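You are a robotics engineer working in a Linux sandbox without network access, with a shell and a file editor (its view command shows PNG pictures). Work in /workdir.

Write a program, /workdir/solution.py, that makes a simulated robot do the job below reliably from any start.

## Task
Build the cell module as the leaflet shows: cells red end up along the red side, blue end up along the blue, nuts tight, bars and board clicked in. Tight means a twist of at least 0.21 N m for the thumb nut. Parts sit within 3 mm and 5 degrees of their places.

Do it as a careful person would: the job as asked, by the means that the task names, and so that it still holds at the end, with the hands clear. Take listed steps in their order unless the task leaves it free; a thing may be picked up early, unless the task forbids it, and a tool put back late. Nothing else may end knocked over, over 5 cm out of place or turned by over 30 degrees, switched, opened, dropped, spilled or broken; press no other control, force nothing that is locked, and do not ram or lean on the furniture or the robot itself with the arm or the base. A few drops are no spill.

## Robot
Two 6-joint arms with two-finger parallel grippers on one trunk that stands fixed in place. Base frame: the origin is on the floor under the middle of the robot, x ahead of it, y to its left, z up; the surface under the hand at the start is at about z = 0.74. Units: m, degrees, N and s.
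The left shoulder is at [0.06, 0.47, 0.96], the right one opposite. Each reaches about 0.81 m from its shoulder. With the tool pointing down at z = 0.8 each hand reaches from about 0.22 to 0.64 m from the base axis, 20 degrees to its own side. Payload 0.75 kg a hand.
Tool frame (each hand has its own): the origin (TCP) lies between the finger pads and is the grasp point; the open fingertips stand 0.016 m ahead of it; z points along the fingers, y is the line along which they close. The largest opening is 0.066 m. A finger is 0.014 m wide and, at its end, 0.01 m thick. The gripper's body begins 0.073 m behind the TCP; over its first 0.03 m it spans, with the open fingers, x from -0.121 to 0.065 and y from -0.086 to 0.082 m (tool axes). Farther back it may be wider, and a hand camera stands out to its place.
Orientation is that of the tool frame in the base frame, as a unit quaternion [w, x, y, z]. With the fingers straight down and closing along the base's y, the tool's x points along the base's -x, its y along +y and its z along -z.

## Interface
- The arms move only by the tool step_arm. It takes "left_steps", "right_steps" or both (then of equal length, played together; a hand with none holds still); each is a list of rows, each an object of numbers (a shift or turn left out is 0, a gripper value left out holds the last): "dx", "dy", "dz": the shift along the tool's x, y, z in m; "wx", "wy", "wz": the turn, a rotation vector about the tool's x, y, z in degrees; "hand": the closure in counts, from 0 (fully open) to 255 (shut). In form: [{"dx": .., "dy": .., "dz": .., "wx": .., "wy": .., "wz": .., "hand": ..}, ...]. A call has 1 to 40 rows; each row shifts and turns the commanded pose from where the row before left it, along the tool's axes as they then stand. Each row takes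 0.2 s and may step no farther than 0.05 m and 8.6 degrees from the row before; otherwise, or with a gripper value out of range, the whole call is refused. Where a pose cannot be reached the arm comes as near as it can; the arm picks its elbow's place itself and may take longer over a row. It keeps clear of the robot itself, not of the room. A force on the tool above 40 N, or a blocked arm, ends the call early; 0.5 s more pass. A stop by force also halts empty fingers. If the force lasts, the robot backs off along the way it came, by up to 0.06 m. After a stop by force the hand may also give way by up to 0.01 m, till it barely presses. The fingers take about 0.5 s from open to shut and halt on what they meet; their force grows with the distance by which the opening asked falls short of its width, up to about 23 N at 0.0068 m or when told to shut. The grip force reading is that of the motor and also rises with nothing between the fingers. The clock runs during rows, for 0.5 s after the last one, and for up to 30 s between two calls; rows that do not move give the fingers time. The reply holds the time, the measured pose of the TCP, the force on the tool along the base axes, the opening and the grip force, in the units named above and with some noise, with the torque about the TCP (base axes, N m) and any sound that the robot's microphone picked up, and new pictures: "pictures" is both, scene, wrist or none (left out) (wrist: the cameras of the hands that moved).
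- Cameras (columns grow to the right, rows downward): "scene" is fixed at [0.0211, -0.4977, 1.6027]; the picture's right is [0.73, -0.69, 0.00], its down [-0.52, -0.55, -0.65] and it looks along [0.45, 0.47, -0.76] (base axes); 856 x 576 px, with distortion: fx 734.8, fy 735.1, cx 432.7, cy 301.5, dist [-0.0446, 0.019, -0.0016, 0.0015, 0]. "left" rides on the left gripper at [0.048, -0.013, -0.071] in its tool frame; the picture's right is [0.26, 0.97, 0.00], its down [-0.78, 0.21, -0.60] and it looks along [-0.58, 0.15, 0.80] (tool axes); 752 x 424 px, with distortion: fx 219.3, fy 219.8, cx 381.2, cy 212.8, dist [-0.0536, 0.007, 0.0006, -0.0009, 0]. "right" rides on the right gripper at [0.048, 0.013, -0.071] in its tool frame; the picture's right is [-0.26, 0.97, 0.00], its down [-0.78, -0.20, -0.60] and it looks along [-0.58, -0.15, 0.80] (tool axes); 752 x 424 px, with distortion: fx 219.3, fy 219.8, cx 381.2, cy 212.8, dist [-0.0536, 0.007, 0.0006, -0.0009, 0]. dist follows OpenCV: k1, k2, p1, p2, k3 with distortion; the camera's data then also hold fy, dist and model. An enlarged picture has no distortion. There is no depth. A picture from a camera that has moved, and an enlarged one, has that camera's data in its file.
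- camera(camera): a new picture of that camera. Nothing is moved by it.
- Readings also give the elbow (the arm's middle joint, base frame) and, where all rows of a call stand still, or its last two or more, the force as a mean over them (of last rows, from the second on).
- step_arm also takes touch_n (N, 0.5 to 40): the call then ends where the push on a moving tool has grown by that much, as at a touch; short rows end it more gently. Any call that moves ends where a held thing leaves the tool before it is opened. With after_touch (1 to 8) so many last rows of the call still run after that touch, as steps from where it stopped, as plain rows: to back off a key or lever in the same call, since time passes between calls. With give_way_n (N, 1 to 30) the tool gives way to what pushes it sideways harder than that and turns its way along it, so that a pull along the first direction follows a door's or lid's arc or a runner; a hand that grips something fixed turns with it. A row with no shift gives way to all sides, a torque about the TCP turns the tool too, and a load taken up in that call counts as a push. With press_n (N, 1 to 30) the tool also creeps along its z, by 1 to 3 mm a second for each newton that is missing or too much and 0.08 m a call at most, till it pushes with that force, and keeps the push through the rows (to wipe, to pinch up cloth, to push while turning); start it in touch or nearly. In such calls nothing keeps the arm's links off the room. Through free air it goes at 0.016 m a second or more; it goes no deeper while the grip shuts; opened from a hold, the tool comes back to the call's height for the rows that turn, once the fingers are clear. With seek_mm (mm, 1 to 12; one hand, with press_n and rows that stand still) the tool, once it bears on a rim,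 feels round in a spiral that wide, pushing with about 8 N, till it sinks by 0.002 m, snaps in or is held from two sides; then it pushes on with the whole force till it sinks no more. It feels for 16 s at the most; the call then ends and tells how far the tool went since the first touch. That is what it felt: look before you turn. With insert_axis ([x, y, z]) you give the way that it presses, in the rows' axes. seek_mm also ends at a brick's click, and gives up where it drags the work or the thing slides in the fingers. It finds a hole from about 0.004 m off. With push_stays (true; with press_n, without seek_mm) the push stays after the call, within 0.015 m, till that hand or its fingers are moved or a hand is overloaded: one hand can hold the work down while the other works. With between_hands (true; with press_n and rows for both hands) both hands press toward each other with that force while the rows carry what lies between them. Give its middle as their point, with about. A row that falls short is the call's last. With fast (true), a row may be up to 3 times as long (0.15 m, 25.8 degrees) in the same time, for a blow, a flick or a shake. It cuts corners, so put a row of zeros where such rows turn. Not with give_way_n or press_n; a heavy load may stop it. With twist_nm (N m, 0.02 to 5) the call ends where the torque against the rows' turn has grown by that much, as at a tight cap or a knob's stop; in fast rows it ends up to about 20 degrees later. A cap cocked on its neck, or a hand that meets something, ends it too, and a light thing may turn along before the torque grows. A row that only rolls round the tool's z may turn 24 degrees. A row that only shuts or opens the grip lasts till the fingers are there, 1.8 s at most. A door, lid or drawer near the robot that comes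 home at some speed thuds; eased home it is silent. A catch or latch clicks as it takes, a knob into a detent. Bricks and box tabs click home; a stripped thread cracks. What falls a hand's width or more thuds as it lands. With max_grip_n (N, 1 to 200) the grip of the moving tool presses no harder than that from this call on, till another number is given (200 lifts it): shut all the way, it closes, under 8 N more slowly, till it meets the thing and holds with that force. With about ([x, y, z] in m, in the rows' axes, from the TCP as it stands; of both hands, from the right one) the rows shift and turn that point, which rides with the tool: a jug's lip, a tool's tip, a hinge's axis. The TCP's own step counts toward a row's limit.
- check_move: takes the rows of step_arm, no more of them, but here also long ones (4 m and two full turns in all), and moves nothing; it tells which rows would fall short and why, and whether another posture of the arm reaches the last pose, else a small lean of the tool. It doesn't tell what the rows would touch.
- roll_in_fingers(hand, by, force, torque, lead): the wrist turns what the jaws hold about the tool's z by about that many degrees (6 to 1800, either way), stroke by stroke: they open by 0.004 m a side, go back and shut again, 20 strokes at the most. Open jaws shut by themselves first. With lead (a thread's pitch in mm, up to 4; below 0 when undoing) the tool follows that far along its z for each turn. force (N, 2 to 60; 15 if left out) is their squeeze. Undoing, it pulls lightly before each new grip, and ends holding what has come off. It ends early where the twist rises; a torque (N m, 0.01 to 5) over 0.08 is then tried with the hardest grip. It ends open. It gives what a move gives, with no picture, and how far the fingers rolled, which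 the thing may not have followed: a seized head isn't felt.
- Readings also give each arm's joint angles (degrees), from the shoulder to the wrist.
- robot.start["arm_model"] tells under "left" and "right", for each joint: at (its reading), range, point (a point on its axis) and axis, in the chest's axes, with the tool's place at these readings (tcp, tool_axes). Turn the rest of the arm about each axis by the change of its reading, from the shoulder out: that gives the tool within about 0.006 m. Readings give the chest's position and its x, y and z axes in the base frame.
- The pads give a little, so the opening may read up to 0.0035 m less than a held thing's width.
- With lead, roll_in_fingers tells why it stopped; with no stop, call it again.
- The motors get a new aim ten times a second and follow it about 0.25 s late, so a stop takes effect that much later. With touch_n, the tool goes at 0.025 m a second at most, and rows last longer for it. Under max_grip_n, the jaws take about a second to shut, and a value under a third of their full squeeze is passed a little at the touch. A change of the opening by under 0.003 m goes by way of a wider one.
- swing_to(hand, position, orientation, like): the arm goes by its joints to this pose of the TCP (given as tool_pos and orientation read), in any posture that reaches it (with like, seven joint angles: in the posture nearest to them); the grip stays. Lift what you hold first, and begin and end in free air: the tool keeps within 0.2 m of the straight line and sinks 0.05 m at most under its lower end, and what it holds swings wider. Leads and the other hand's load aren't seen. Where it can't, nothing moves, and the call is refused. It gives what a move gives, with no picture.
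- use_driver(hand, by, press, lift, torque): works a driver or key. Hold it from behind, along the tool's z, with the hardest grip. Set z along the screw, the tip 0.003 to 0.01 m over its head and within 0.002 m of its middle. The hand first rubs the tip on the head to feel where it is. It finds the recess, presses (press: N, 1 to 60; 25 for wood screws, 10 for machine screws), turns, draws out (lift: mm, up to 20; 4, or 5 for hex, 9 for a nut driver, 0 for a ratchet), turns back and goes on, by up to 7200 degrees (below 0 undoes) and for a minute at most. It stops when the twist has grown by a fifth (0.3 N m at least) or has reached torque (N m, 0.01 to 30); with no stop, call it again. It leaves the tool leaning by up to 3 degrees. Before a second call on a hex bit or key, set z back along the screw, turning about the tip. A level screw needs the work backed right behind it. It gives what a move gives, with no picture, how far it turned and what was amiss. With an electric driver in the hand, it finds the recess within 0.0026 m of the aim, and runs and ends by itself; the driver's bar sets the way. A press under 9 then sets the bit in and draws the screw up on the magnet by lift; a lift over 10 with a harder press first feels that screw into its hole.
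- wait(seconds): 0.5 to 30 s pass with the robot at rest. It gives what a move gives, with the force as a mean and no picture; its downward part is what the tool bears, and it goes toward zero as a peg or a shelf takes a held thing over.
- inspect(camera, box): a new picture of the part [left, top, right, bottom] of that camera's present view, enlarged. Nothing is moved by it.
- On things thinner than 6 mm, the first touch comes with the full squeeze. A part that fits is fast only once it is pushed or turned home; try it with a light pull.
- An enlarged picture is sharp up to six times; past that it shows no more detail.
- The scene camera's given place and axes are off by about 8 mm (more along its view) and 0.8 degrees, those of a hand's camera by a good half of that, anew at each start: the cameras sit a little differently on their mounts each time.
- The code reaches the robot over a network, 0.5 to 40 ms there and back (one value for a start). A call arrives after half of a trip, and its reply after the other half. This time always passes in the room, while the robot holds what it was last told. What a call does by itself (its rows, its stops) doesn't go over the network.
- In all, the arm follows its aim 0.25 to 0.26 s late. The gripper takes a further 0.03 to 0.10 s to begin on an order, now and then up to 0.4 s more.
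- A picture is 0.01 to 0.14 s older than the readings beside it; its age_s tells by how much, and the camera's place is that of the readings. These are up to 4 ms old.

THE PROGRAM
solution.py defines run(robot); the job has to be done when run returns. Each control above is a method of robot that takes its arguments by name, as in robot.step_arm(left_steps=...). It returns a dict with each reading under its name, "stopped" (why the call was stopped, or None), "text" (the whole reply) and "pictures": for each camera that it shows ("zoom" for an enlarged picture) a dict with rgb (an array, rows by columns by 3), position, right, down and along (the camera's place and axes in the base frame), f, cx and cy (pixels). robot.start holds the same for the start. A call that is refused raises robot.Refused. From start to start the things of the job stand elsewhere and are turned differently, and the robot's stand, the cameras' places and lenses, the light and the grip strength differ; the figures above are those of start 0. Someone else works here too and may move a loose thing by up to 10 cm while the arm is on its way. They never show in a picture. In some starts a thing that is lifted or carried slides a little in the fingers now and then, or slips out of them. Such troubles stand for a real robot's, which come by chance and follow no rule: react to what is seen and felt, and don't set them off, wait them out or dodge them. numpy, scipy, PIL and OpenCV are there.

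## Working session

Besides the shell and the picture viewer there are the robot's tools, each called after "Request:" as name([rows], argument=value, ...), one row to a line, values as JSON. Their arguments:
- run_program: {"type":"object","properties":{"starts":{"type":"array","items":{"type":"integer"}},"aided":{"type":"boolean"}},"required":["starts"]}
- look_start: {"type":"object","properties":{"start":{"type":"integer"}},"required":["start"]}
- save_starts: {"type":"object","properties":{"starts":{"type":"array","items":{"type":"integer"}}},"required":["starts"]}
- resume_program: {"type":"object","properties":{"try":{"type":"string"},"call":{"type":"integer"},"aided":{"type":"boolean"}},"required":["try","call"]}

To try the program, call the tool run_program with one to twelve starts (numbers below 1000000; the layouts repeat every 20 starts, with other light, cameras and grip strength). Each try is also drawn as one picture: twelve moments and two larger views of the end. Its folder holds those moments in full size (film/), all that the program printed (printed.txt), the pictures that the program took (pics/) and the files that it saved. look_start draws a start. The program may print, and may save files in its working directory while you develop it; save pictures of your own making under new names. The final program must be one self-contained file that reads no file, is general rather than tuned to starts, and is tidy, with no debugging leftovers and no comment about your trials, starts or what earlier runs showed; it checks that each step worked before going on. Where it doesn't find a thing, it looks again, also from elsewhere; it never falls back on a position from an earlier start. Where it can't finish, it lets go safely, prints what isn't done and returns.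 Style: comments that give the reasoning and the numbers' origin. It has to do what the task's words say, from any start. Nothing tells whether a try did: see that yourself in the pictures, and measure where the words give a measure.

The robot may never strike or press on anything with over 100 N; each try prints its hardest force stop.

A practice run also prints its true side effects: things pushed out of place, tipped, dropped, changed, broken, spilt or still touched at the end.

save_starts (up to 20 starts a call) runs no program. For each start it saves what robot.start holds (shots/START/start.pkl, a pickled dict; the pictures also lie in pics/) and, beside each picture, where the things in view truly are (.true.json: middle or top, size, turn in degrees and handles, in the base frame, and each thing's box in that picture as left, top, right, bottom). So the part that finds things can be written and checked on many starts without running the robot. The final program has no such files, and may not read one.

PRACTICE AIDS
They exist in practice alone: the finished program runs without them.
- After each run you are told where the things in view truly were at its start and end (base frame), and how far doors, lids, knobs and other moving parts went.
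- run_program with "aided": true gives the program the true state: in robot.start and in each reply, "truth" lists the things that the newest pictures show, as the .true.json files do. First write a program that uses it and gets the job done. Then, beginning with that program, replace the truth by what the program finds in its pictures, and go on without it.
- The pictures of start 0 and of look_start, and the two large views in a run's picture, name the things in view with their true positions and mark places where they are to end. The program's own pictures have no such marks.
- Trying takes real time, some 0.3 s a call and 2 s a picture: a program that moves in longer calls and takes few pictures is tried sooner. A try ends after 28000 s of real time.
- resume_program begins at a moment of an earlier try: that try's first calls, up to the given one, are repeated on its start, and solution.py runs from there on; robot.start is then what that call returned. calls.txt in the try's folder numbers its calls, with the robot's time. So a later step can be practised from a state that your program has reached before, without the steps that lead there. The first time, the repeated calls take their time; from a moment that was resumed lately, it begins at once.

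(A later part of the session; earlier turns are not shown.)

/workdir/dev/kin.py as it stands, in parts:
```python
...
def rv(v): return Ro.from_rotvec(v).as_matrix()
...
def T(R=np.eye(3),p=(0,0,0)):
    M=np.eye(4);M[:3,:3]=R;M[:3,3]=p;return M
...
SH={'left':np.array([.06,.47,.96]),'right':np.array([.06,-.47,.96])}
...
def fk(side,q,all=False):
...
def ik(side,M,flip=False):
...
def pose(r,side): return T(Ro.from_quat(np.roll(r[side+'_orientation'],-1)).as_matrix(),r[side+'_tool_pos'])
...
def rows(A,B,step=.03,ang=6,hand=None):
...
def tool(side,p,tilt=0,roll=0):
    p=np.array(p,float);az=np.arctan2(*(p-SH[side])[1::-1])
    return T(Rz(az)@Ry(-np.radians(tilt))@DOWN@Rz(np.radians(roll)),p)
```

```bash
cd /workdir; cat > dev/vis.py <<'E'
import numpy as np,cv2,json,pickle
from kin import *
def camT(p): return T(np.array([p['right'],p['down'],p['along']]).T,p['position'])
def proj(p,X,C=None):
    C=camT(p) if C is None else C
    Y=(np.atleast_2d(X)-C[:3,3])@C[:3,:3];x=Y[:,0]/Y[:,2];y=Y[:,1]/Y[:,2]
    d=p.get('dist')
    if d is not None:
        r=x*x+y*y;k=1+d[0]*r+d[1]*r*r+d[4]*r**3
        x,y=x*k+2*d[2]*x*y+d[3]*(r+2*x*x),y*k+d[2]*(r+2*y*y)+2*d[3]*x*y
    return np.c_[p['f']*x+p['cx'],p.get('fy',p['f'])*y+p['cy']]
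def loadpic(f):
    p=json.load(open(f[:-4]+'.json'));p['rgb']=cv2.imread(f)[...,::-1].copy();return p
def grid(ims,n,f):
    h=max(i.shape[0] for i in ims);w=max(i.shape[1] for i in ims)
    ims=[np.pad(i,((0,h-i.shape[0]),(0,w-i.shape[1]),(0,0))) for i in ims]
    while len(ims)%n: ims.append(ims[0]*0)
    cv2.imwrite(f,np.vstack([np.hstack(ims[i:i+n]) for i in range(0,len(ims),n)])[...,::-1])
E
python3 - <<'E'
import sys;sys.path.insert(0,'dev')
from vis import *
ims=[]
for i in (1,3,5,16):
    s=pickle.load(open(f'shots/{i}/start.pkl','rb'))
    Th=json.load(open(f'shots/{i}/pics/000_scene.true.json'))['things']
    for c in('left','right'):
        p=s['pictures'][c];im=p['rgb'].copy()
        for t in Th:
            u=proj(p,[*t['centre'][:2],t['foot_top_z'][1]])[0]
            cv2.drawMarker(im,tuple(int(x) for x in u.round()),(0,255,0),0,7)
        ims.append(im)
grid(ims,2,'v/a.png')
E
```

```text
(no output)
```

View /workdir/v/a.png

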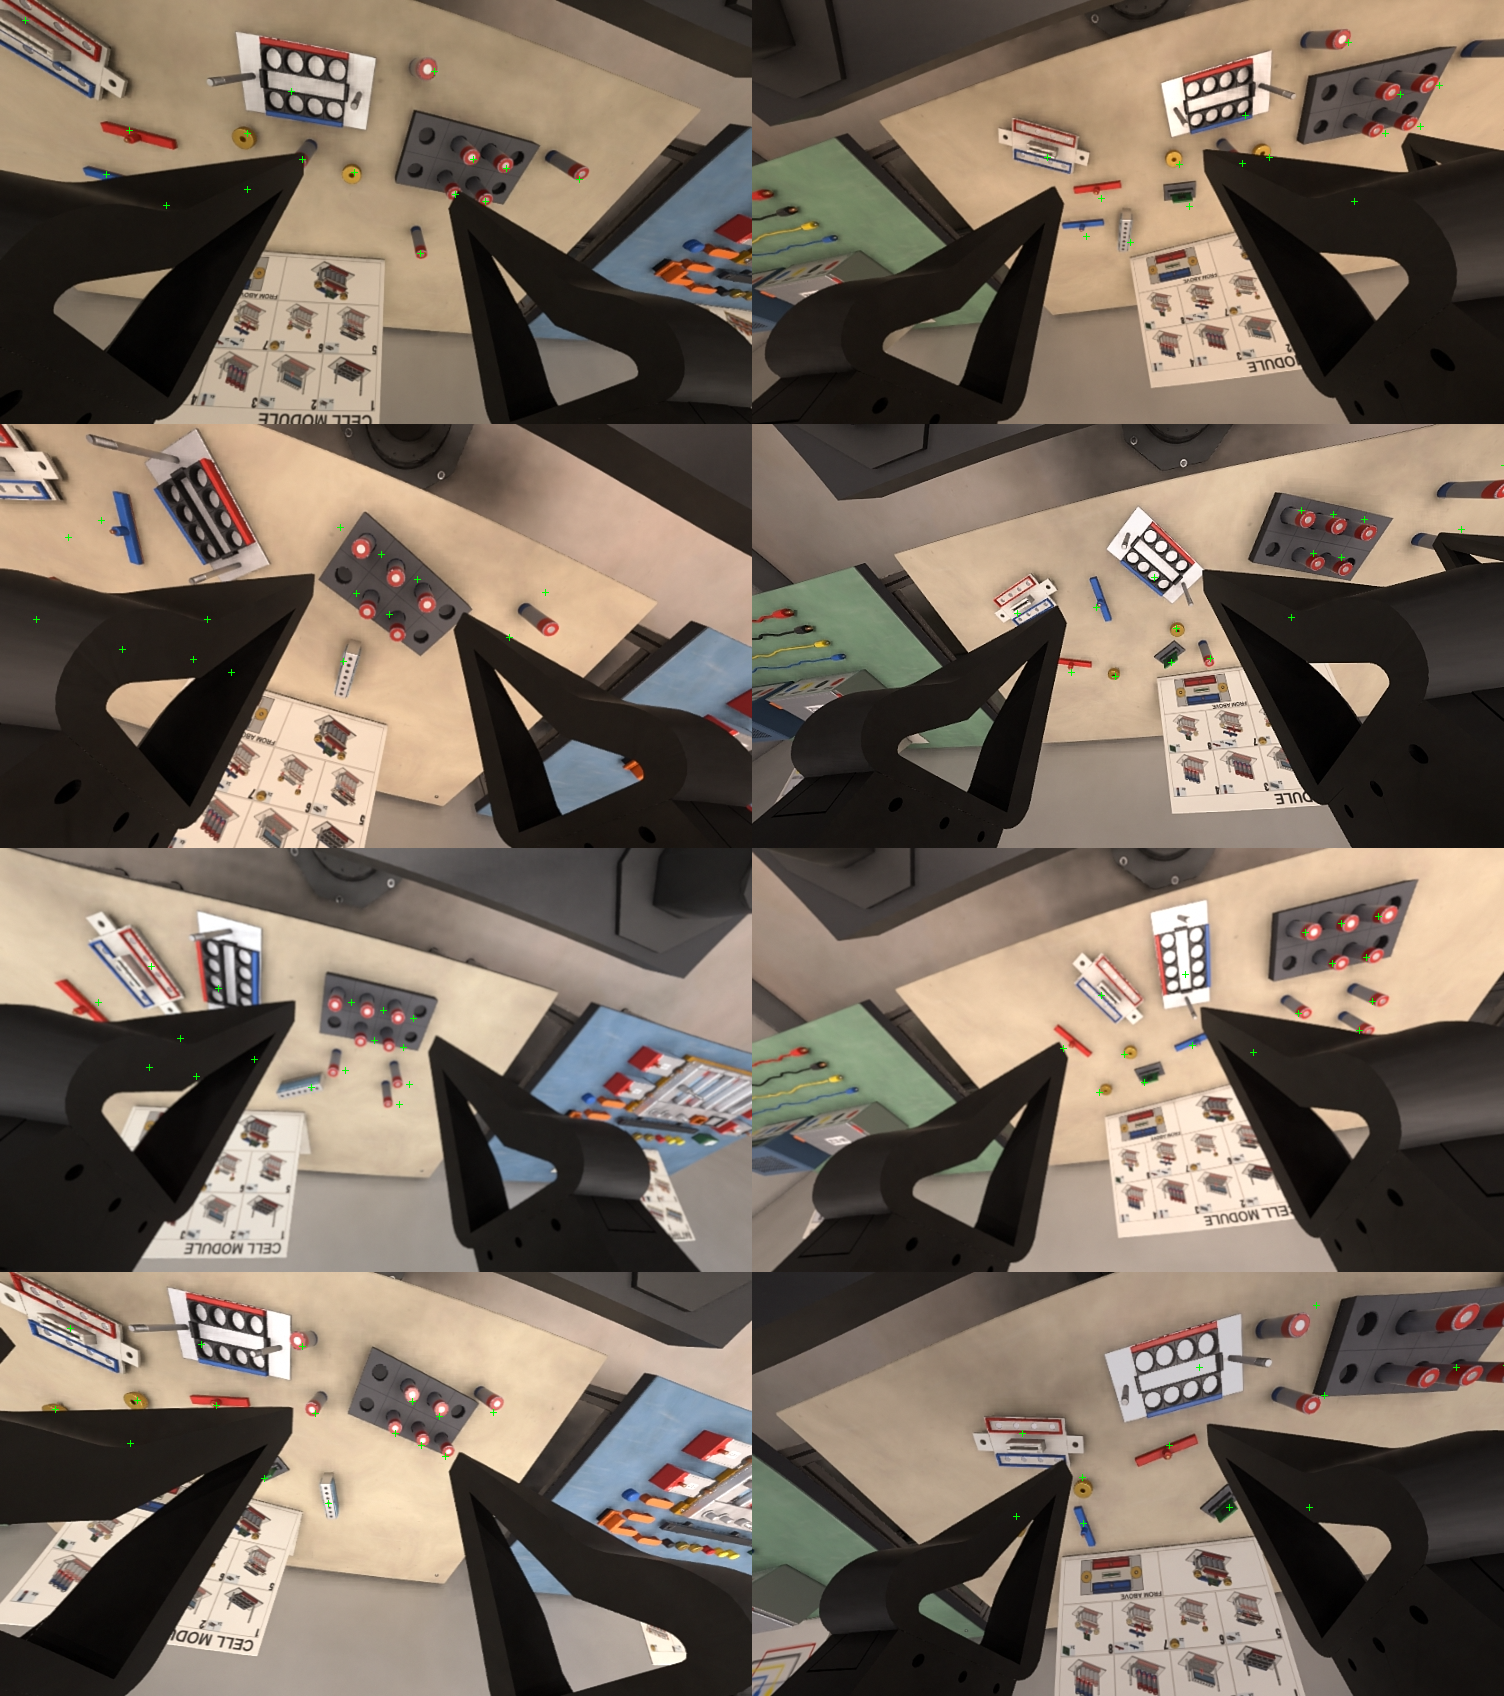

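```bash
cd /workdir
cat > solution.py <<'E'
import sys,time,pickle
sys.path.insert(0,'/workdir/dev')
from kin import *
def run(robot):
    t0=time.time()
    log=[];cmd={s:pose(robot.start,s) for s in SH};last=[robot.start]
    def keep(tag,s,r):
        for c,p in r['pictures'].items():
            log.append(dict(tag=tag,side=s,cmd=cmd.get(s),pic=p,read={k:v for k,v in last[0].items() if k not in('pictures','text','truth','arm_model')}))
    def go(s,B,hand=None,**k):
        qa=ik(s,cmd[s]);qb=ik(s,B)
        n=int(np.ceil(np.abs(qa-qb).max()/np.radians(5)))+1
        rr=[];A=cmd[s]
        for i in range(1,n+1):
            C=fk(s,qa+(qb-qa)*i/n);C[2,3]=max(C[2,3],min(B[2,3],cmd[s][2,3]));rr+=rows(A,C,.045,8.4,hand);A=C
        for i in range(0,len(rr),40): r=robot.step_arm(**{s+'_steps':rr[i:i+40]},**k)
        cmd[s]=B;last[0]=r
        M=pose(r,s)
        print(s,r['clock'],(M[:3,3]-B[:3,3])*1000,r['stopped'])
        return r
    rng=np.random.default_rng(int(robot.start['left_tool_pos'][1]*1e4))
    Th=robot.start['truth'];Th=Th['things'] if isinstance(Th,dict) else Th
    pickle.dump(Th,open('truth.pkl','wb'))
    park={s:tool(s,[.33,.5*g,1.05]) for s,g in(('left',1),('right',-1))}
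    for s in SH: go(s,park[s])
    keep('scene','scene',robot.camera(camera='scene'))
    for s,g in(('left',1),('right',-1)):
        for h in (0,90,170,255):
            last[0]=robot.step_arm(**{s+'_steps':[{'hand':h}]})
            keep(f'fing{h}',s,robot.inspect(camera=s,box=[190,90,570,304]))
        last[0]=robot.step_arm(**{s+'_steps':[{'hand':0}]})
        n=0
        while n<16:
            p=[rng.uniform(.25,.56),g*rng.uniform(-.1,.33),rng.uniform(.9,1.02)]
            B=tool(s,p,rng.uniform(-25,35),rng.uniform(-100,100))
            B[:3,:3]=rv([*rng.normal(0,.15,2),0])@B[:3,:3]
            q=ik(s,B)
            if q is None or not .35<q[4]<2 or abs(q[5])>2.8 or q[2]<.5 or abs(q[3])>1.5: continue
            n+=1;go(s,B);keep('rand',s,robot.camera(camera=s))
        go(s,park[s])
    import cv2
    sc=robot.start['pictures']['scene']
    from vis import proj
    seen=set()
    for t in Th:
        if t['name'] in seen: continue
        seen.add(t['name'])
        u=proj(sc,t['centre'])[0];w=max(48,max(t['size'])*.62*sc['f']/np.linalg.norm(sc['position']-np.array(t['centre'])))
        keep(t['name'],'scene',robot.inspect(camera='scene',box=[int(max(0,u[0]-w)),int(max(0,u[1]-w)),int(min(856,u[0]+w)),int(min(576,u[1]+w))]))
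    pickle.dump(log,open('log.pkl','wb'))
    print('real',t0,time.time()-t0)
E
```

```text
(no output)
```

Request:
run_program(starts=[1,4,9,12], aided=true)

```text
start 1: the program ran to its end; ended at 152 s after 95 calls; force stops 0; side effects: none; picture: runs/005_start1/film.png
truly, at the start (base frame, m): black cell holder middle [0.326, 0.051, 0.788], turned -87.0 degrees; round cell middle [0.339, 0.448, 0.775], turned -99.0 degrees; round cell middle [0.352, 0.325, 0.78], turned -90.0 degrees; round cell middle [0.352, 0.275, 0.78], turned -90.0 degrees; round cell middle [0.274, 0.189, 0.775], turned 176.0 degrees; round cell middle [0.538, 0.272, 0.775], turned 90.0 degrees; round cell middle [0.407, 0.325, 0.78], turned -90.0 degrees; round cell middle [0.407, 0.275, 0.78], turned -90.0 degrees; round cell middle [0.41, 0.059, 0.775], turned -147.0 degrees; cooling strip middle [0.561, -0.17, 0.762], turned 160.0 degrees; white top holder middle [0.335, -0.263, 0.756], turned -121.0 degrees; thumb nut middle [0.438, 0.129, 0.749], turned -89.0 degrees; red collector bar middle [0.442, -0.198, 0.755], turned -95.0 degrees; thumb nut middle [0.413, -0.035, 0.749], turned -135.0 degrees; blue collector bar middle [0.53, -0.265, 0.755], turned 83.0 degrees; green monitor board middle [0.495, -0.031, 0.764], turned -96.0 degrees
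truly, at the end (base frame, m): round cell middle [0.339, 0.448, 0.775], turned -99.0 degrees; round cell middle [0.538, 0.272, 0.775], turned 90.0 degrees; round cell middle [0.407, 0.325, 0.78], turned -90.0 degrees; round cell middle [0.407, 0.275, 0.78], turned -90.0 degrees; round cell middle [0.41, 0.059, 0.775], turned -147.0 degrees; cooling strip middle [0.561, -0.17, 0.762], turned 160.0 degrees; white top holder middle [0.335, -0.263, 0.756], turned -121.0 degrees; thumb nut middle [0.438, 0.129, 0.749], turned -89.0 degrees; red collector bar middle [0.442, -0.198, 0.755], turned -95.0 degrees; thumb nut middle [0.413, -0.035, 0.749], turned -135.0 degrees; blue collector bar middle [0.53, -0.265, 0.755], turned 83.0 degrees; green monitor board middle [0.495, -0.031, 0.764], turned -96.0 degrees; cell rack middle [0.38, 0.3, 0.751], turned -90.0 degrees
left 3.2 [ 2.   0.6 -3.4] None
right 6.7 [ 1.1  1.5 -3.9] None
left 15.6 [-2.2773  0.5186 -0.375 ] None
left 18.6 [ 0.5544 -0.9536 -9.0286] None
left 20.3 [ 1.8356 -1.0298  4.2584] None
left 23.7 [-0.1456  2.9894  2.0408] None
left 28.3 [ 1.45   -1.8564 -6.9523] None
left 31.5 [-1.478  -0.1464  1.4883] None
left 34.7 [ 0.4112 -0.6878 -4.0098] None
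left 40.3 [ 0.4824 -0.2151  5.1459] None
left 48.3 [0.8517 1.2578 2.3209] None
left 55.1 [ 0.4917 -1.1759 -3.0081] None
left 60.3 [-0.448  -1.3314  6.2719] None
left 65.3 [0.6943 0.8989 0.7503] None
left 70.0 [0.4183 0.7744 2.6409] None
left 73.0 [-1.0944 -2.1497 -5.9951] None
left 76.6 [ 0.7522 -1.0517  1.8731] None
left 78.8 [  0.2005  -1.4716 -12.8299] None
left 83.0 [ 4.4  0.9 -1.1] None
right 91.0 [-4.0938 -0.7919  1.2174] None
right 95.7 [ 0.7289 -2.7738  0.7109] None
right 97.7 [ -0.7333   2.3643 -12.2574] None
right 101.7 [-0.7994 -2.5432 -0.5127] None
right 104.7 [ 2.7857  1.8535 -2.7363] None
right 108.5 [ 0.507  -3.7448  0.3761] None
right 111.5 [-1.8441 -0.4411  1.6626] None
right 113.7 [ 0.1885 -2.2345  2.095 ] None
right 115.4 [ 2.4816  2.2721 -6.6816] None
right 117.8 [-1.2481 -0.5388  0.8818] None
right 124.4 [1.4583 0.092  4.8035] None
right 131.6 [ 1.7285  2.2862 -6.7924] None
right 135.4 [ 1.285  -0.8861  1.3016] None
right 138.3 [ 0.8613  0.6197 -5.9975] None
right 141.1 [ 1.1677  0.0196 -1.6915] None
right 146.1 [-0.4831 -2.2256 -4.1263] None
right 151.7 [-2.7  0.7 -3.5] None
real 1797846657.2305024 189.02957582473755

start 4: the program ran to its end; ended at 142 s after 95 calls; force stops 0; side effects: none; picture: runs/005_start4/film.png
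truly, at the start (base frame, m): black cell holder middle [0.395, 0.055, 0.788], turned -6.0 degrees; round cell middle [0.349, 0.368, 0.775], turned -115.0 degrees; round cell middle [0.373, 0.316, 0.78], turned -111.0 degrees; round cell middle [0.355, 0.27, 0.78], turned -111.0 degrees; round cell middle [0.338, 0.223, 0.78], turned -111.0 degrees; round cell middle [0.442, 0.344, 0.78], turned -111.0 degrees; round cell middle [0.424, 0.297, 0.78], turned -111.0 degrees; round cell middle [0.407, 0.25, 0.78], turned -111.0 degrees; round cell middle [0.526, 0.12, 0.775], turned -140.0 degrees; cooling strip middle [0.366, -0.08, 0.762], turned 135.0 degrees; white top holder middle [0.384, -0.239, 0.756], turned 81.0 degrees; thumb nut middle [0.457, -0.047, 0.749], turned -96.0 degrees; red collector bar middle [0.549, -0.189, 0.755], turned 157.0 degrees; thumb nut middle [0.655, -0.105, 0.749], turned -146.0 degrees; blue collector bar middle [0.53, -0.361, 0.755], turned 118.0 degrees; green monitor board middle [0.599, 0.033, 0.764], turned -105.0 degrees
truly, at the end (base frame, m): black cell holder middle [0.395, 0.055, 0.788], turned -6.0 degrees; round cell middle [0.349, 0.368, 0.775], turned -115.0 degrees; round cell middle [0.373, 0.316, 0.78], turned -111.0 degrees; round cell middle [0.355, 0.27, 0.78], turned -111.0 degrees; round cell middle [0.442, 0.344, 0.78], turned -111.0 degrees; round cell middle [0.424, 0.297, 0.78], turned -111.0 degrees; round cell middle [0.407, 0.25, 0.78], turned -111.0 degrees; round cell middle [0.526, 0.12, 0.775], turned -140.0 degrees; cooling strip middle [0.366, -0.08, 0.762], turned 135.0 degrees; white top holder middle [0.384, -0.239, 0.756], turned 81.0 degrees; thumb nut middle [0.457, -0.047, 0.749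], turned -96.0 degrees; red collector bar middle [0.549, -0.189, 0.755], turned 157.0 degrees; thumb nut middle [0.655, -0.105, 0.749], turned -146.0 degrees; blue collector bar middle [0.53, -0.361, 0.755], turned 118.0 degrees; green monitor board middle [0.599, 0.033, 0.764], turned -105.0 degrees; cell rack middle [0.39, 0.283, 0.751], turned -111.0 degrees
left 2.8 [ 1.5 -3.  -2.5] None
right 6.4 [-0.1  0.2 -2.5] None
left 14.3 [-3.5054  1.2646  0.6314] None
left 16.7 [ 3.1929 -0.9924 -2.4835] None
left 19.3 [ 0.745   0.1493 -4.2365] None
left 25.1 [ 1.5633 -1.9295 -0.5253] None
left 28.1 [-1.9611 -0.1221  0.1299] None
left 31.7 [ 1.9883 -0.4513  5.816 ] None
left 35.3 [ 1.488   2.6275 -0.4797] None
left 38.5 [-0.7664 -2.4404 -3.523 ] None
left 42.7 [-1.0781  0.6254 -1.2597] None
left 45.8 [ 0.4953 -2.1697 -7.8715] None
left 47.6 [ 2.404  -0.5335 -4.1505] None
left 51.1 [ 2.3585 -1.5834 -1.0418] None
left 55.5 [-0.1355  2.8478  0.4568] None
left 61.9 [ 0.2463 -0.4838  0.6997] None
left 64.7 [ 1.1668  3.3303 -4.2522] None
left 68.1 [  0.3422  -1.4707 -13.3871] None
left 70.6 [ 3.2 -1.1 -3.1] None
right 78.8 [-0.7904 -1.7996  3.2132] None
right 80.8 [ 1.4014  1.0923 -3.2899] None
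right 83.6 [ 3.2884 -0.5424 -5.2748] None
right 87.0 [-2.0449 -4.5238  0.1692] None
right 90.6 [ 3.6077 -1.9438 -0.3428] None
right 92.4 [-1.647  -3.0726  0.6812] None
right 95.8 [-0.2477 -0.5727 -3.4641] None
right 101.3 [-0.0333 -3.5435  0.6222] None
right 107.8 [ 0.1114  1.0496 -8.8498] None
right 112.8 [ 0.9381  2.8128 -2.8897] None
right 114.3 [-3.4171 -3.9129  1.3962] None
right 116.3 [ 1.529   3.0046 -4.6448] None
right 124.2 [-3.8374 -1.7879  0.0448] None
right 129.4 [ 0.1211 -4.5619 -0.3122] None
right 134.0 [-0.2372  1.1964 -4.2047] None
right 138.4 [-1.0647 -3.4889  0.1316] None
right 141.2 [-1.1 -1.5 -2.8] None
real 1797846651.142892 180.87561964988708

start 9: the program ran to its end; ended at 152 s after 95 calls; force stops 0; side effects: none; picture: runs/005_start9/film.png
truly, at the start (base frame, m): black cell holder middle [0.309, -0.068, 0.788], turned 62.0 degrees; round cell middle [0.376, 0.307, 0.775], turned -166.0 degrees; round cell middle [0.382, 0.188, 0.78], turned -87.0 degrees; round cell middle [0.385, 0.138, 0.78], turned -87.0 degrees; round cell middle [0.387, 0.088, 0.78], turned -87.0 degrees; round cell middle [0.579, 0.207, 0.775], turned -76.0 degrees; round cell middle [0.437, 0.191, 0.78], turned -87.0 degrees; round cell middle [0.439, 0.141, 0.78], turned -87.0 degrees; round cell middle [0.441, -0.215, 0.775], turned 22.0 degrees; cooling strip middle [0.517, 0.043, 0.762], turned -110.0 degrees; white top holder middle [0.315, -0.355, 0.756], turned -78.0 degrees; thumb nut middle [0.429, -0.068, 0.749], turned -101.0 degrees; red collector bar middle [0.407, -0.354, 0.755], turned -89.0 degrees; thumb nut middle [0.482, -0.074, 0.749], turned -179.0 degrees; blue collector bar middle [0.509, -0.268, 0.755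], turned 85.0 degrees; green monitor board middle [0.568, -0.109, 0.764], turned -88.0 degrees
truly, at the end (base frame, m): black cell holder middle [0.309, -0.068, 0.788], turned 62.0 degrees; round cell middle [0.376, 0.307, 0.775], turned -166.0 degrees; round cell middle [0.382, 0.188, 0.78], turned -87.0 degrees; round cell middle [0.385, 0.138, 0.78], turned -87.0 degrees; round cell middle [0.387, 0.088, 0.78], turned -87.0 degrees; round cell middle [0.437, 0.191, 0.78], turned -87.0 degrees; round cell middle [0.439, 0.141, 0.78], turned -87.0 degrees; round cell middle [0.441, -0.215, 0.775], turned 22.0 degrees; cooling strip middle [0.517, 0.043, 0.762], turned -110.0 degrees; white top holder middle [0.315, -0.355, 0.756], turned -78.0 degrees; thumb nut middle [0.429, -0.068, 0.749], turned -101.0 degrees; red collector bar middle [0.407, -0.354, 0.755], turned -89.0 degrees; thumb nut middle [0.482, -0.074, 0.749], turned -179.0 degrees; blue collector bar middle [0.509, -0.268, 0.755], turned 85.0 degrees; green monitor board middle [0.568, -0.109, 0.764], turned -88.0 degrees
left 3.6 [ 1.   0.  -1.1] None
right 6.8 [ 4.1  1.8 -2.3] None
left 15.4 [-1.2016  2.4135  0.0362] None
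left 18.5 [ 0.3526  1.3774 -9.2576] None
left 22.3 [0.2201 2.4791 1.5493] None
left 25.4 [ 0.42   -3.3485 -2.012 ] None
left 29.4 [-0.9276  1.0778  3.3613] None
left 36.5 [ 1.4948 -0.3346  0.8983] None
left 42.5 [-0.3508 -0.994  -8.2494] None
left 48.6 [-1.8204 -2.0305  0.1306] None
left 53.2 [  0.915   -0.6412 -11.1441] None
left 56.5 [-0.3442 -1.732   0.5399] None
left 63.1 [ 1.8237 -1.0998 -9.4286] None
left 67.2 [-1.0342 -3.3876 -9.5934] None
left 69.4 [-0.0236 -4.2355 -5.2298] None
left 71.3 [ 2.0522 -1.7879 -0.7409] None
left 74.9 [-0.6659  0.8888  1.6937] None
left 80.8 [ 1.7137 -3.0752 -2.6265] None
left 85.4 [ 1.8 -2.7 -5.5] None
right 93.4 [-4.195  -1.1125  0.5559] None
right 98.5 [-0.4907  3.8134 -9.8982] None
right 102.7 [ 2.7817  0.3451 -3.3353] None
right 105.2 [-2.91   -0.5891 -0.2951] None
right 108.6 [-0.8738 -1.706  -3.1254] None
right 110.7 [ 0.8903  1.7199 -1.5159] None
right 114.6 [ 1.9653  0.8026 -5.3369] None
right 117.6 [0.2726 0.3403 2.9113] None
right 122.3 [ 2.3447  0.5319 -4.3067] None
right 125.1 [ 0.9376 -0.5248 -0.7951] None
right 131.2 [ 3.1787  3.1789 -1.7565] None
right 133.4 [-1.6097  0.8468 -0.5438] None
right 136.7 [ 0.9259  2.5876 -6.9186] None
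right 140.3 [ 1.2951  1.7775 -5.7073] None
right 143.1 [ 0.2322 -2.3422  1.5348] None
right 147.1 [-0.7621  1.3362 -0.2084] None
right 151.8 [ 3.  -0.6 -0.8] None
real 1797846654.2323737 192.18504214286804

start 12: the program ran to its end; ended at 154 s after 95 calls; force stops 0; side effects: none; picture: runs/005_start12/film.png
truly, at the start (base frame, m): black cell holder middle [0.315, -0.108, 0.788], turned -109.0 degrees; round cell middle [0.301, 0.285, 0.775], turned 76.0 degrees; round cell middle [0.405, 0.236, 0.78], turned -101.0 degrees; round cell middle [0.395, 0.187, 0.78], turned -101.0 degrees; round cell middle [0.386, 0.138, 0.78], turned -101.0 degrees; round cell middle [0.468, 0.275, 0.78], turned -101.0 degrees; round cell middle [0.459, 0.226, 0.78], turned -101.0 degrees; round cell middle [0.449, 0.177, 0.78], turned -101.0 degrees; round cell middle [0.436, 0.063, 0.775], turned 136.0 degrees; cooling strip middle [0.565, 0.008, 0.762], turned -22.0 degrees; white top holder middle [0.407, -0.319, 0.756], turned -67.0 degrees; thumb nut middle [0.545, -0.263, 0.749], turned 141.0 degrees; red collector bar middle [0.443, -0.146, 0.755], turned 107.0 degrees; thumb nut middle [0.509, -0.059, 0.749], turned 130.0 degrees; blue collector bar middle [0.618, -0.265, 0.755], turned -60.0 degrees; green monitor board middle [0.55, -0.152, 0.764], turned -105.0 degrees
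truly, at the end (base frame, m): black cell holder middle [0.315, -0.108, 0.788], turned -109.0 degrees; round cell middle [0.301, 0.285, 0.775], turned 76.0 degrees; round cell middle [0.405, 0.236, 0.78], turned -101.0 degrees; round cell middle [0.395, 0.187, 0.78], turned -101.0 degrees; round cell middle [0.386, 0.138, 0.78], turned -101.0 degrees; round cell middle [0.468, 0.275, 0.78], turned -101.0 degrees; round cell middle [0.459, 0.226, 0.78], turned -101.0 degrees; round cell middle [0.449, 0.177, 0.78], turned -101.0 degrees; round cell middle [0.436, 0.063, 0.775], turned 136.0 degrees; cooling strip middle [0.565, 0.008, 0.762], turned -22.0 degrees; white top holder middle [0.407, -0.319, 0.756], turned -67.0 degrees; thumb nut middle [0.545, -0.263, 0.749], turned 141.0 degrees; red collector bar middle [0.443, -0.146, 0.755], turned 107.0 degrees; thumb nut middle [0.509, -0.059, 0.749], turned 130.0 degrees; blue collector bar middle [0.618, -0.265, 0.755], turned -60.0 degrees; green monitor board middle [0.55, -0.152, 0.764], turned -105.0 degrees
left 3.3 [ 1.8  0.8 -4.1] None
right 6.4 [ 0.4  0.9 -3.2] None
left 14.1 [-3.4204 -2.157  -0.9323] None
left 16.5 [ 2.4392 -2.2889 -5.4289] None
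left 19.1 [-2.5903  2.2175 -1.2801] None
left 25.7 [ 1.3201 -0.2266 -4.9972] None
left 28.9 [-0.4964 -0.4845  1.0367] None
left 33.8 [ 0.4137 -2.0825 -2.9954] None
left 37.6 [1.4208 0.8284 1.4011] None
left 41.8 [ 1.9885 -2.0419 -8.0056] None
left 44.3 [ 1.836  -1.1934 -2.0067] None
left 46.9 [-0.0114 -0.8386 -2.9192] None
left 49.1 [-1.433   0.3263 -0.9434] None
left 51.3 [-2.4772  3.5163  0.2035] None
left 57.6 [ 0.8344 -2.8553  3.389 ] None
left 65.2 [ 0.1087 -2.0727 -4.7204] None
left 68.8 [ 0.6221 -0.7138  0.298 ] None
left 72.5 [-0.5554  2.0644  0.0766] None
left 76.7 [ 2.3  1.8 -4.7] None
right 85.8 [-1.8777 -2.0377  1.1982] None
right 92.9 [-0.255  -1.1258  0.5648] None
right 100.7 [ 1.2214 -0.5156  3.0834] None
right 104.9 [-1.2447  0.6282  0.3062] None
right 108.7 [ 0.803  -2.649  -0.4369] None
right 112.0 [ 1.0608 -1.9039  0.2299] None
right 114.6 [ 0.6807 -1.2404  4.2613] None
right 117.9 [ 0.9813 -0.9212 -2.2283] None
right 123.4 [ 0.6109 -1.2677  0.2583] None
right 128.4 [ 2.7054  1.3587 -8.5672] None
right 131.7 [ 1.7434  0.3184 -4.5306] None
right 135.1 [ 0.8547 -1.6695 -0.3202] None
right 137.3 [ 0.1811 -2.3917 -0.206 ] None
right 140.9 [-0.2472  0.5023 -0.7061] None
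right 146.4 [-1.3492 -2.4908 -0.2145] None
right 148.8 [ 1.2297  1.825  -6.9278] None
right 153.2 [ 2.1  0.6 -1.6] None
real 1797846654.8367772 191.56483936309814
```

```bash
cd /workdir; tail -qn 1 runs/00[5-9]*/printed.txt
```

```text
real 1797846657.2305024 189.02957582473755
real 1797846654.8367772 191.56483936309814
real 1797846651.142892 180.87561964988708
real 1797846654.2323737 192.18504214286804
```

```bash
cd /workdir
python3 - <<'E'
import sys;sys.path.insert(0,'dev')
from vis import *
L={i:pickle.load(open(f'runs/005_start{i}/log.pkl','rb')) for i in (1,4,9,12)}
print([e['tag'] for e in L[12] if e['side']=='scene'])
def get(n,S=(4,9,12)): return [e['pic']['rgb'] for i in S for e in L[i] if e['tag']==n]
grid(get('black cell holder',(4,12))+get('white top holder',(9,12)),2,'v/a.png')
grid([x[:,140:716] for x in get('cooling strip')+get('green monitor board')+get('thumb nut',(12,))+get('red collector bar',(12,))+get('round cell',(12,))],3,'v/b.png')
grid([e['pic']['rgb'] for e in L[4] if e['tag'][:4]=='fing' and e['side']=='right'],2,'v/c.png')
print(pickle.load(open('runs/005_start4/truth.pkl','rb'))[:2])
E
```

```text
['scene', 'black cell holder', 'round cell', 'cooling strip', 'white top holder', 'thumb nut', 'red collector bar', 'blue collector bar', 'green monitor board']
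[{'name': 'black cell holder', 'centre': [0.395, 0.055, 0.788], 'size': [0.172, 0.092, 0.097], 'yaw': -6.0, 'tilt': 0, 'foot_top_z': [0.74, 0.837]}, {'name': 'round cell', 'centre': [0.349, 0.368, 0.775], 'size': [0.021, 0.021, 0.07], 'yaw': -115.0, 'tilt': 0, 'foot_top_z': [0.74, 0.81]}]
```

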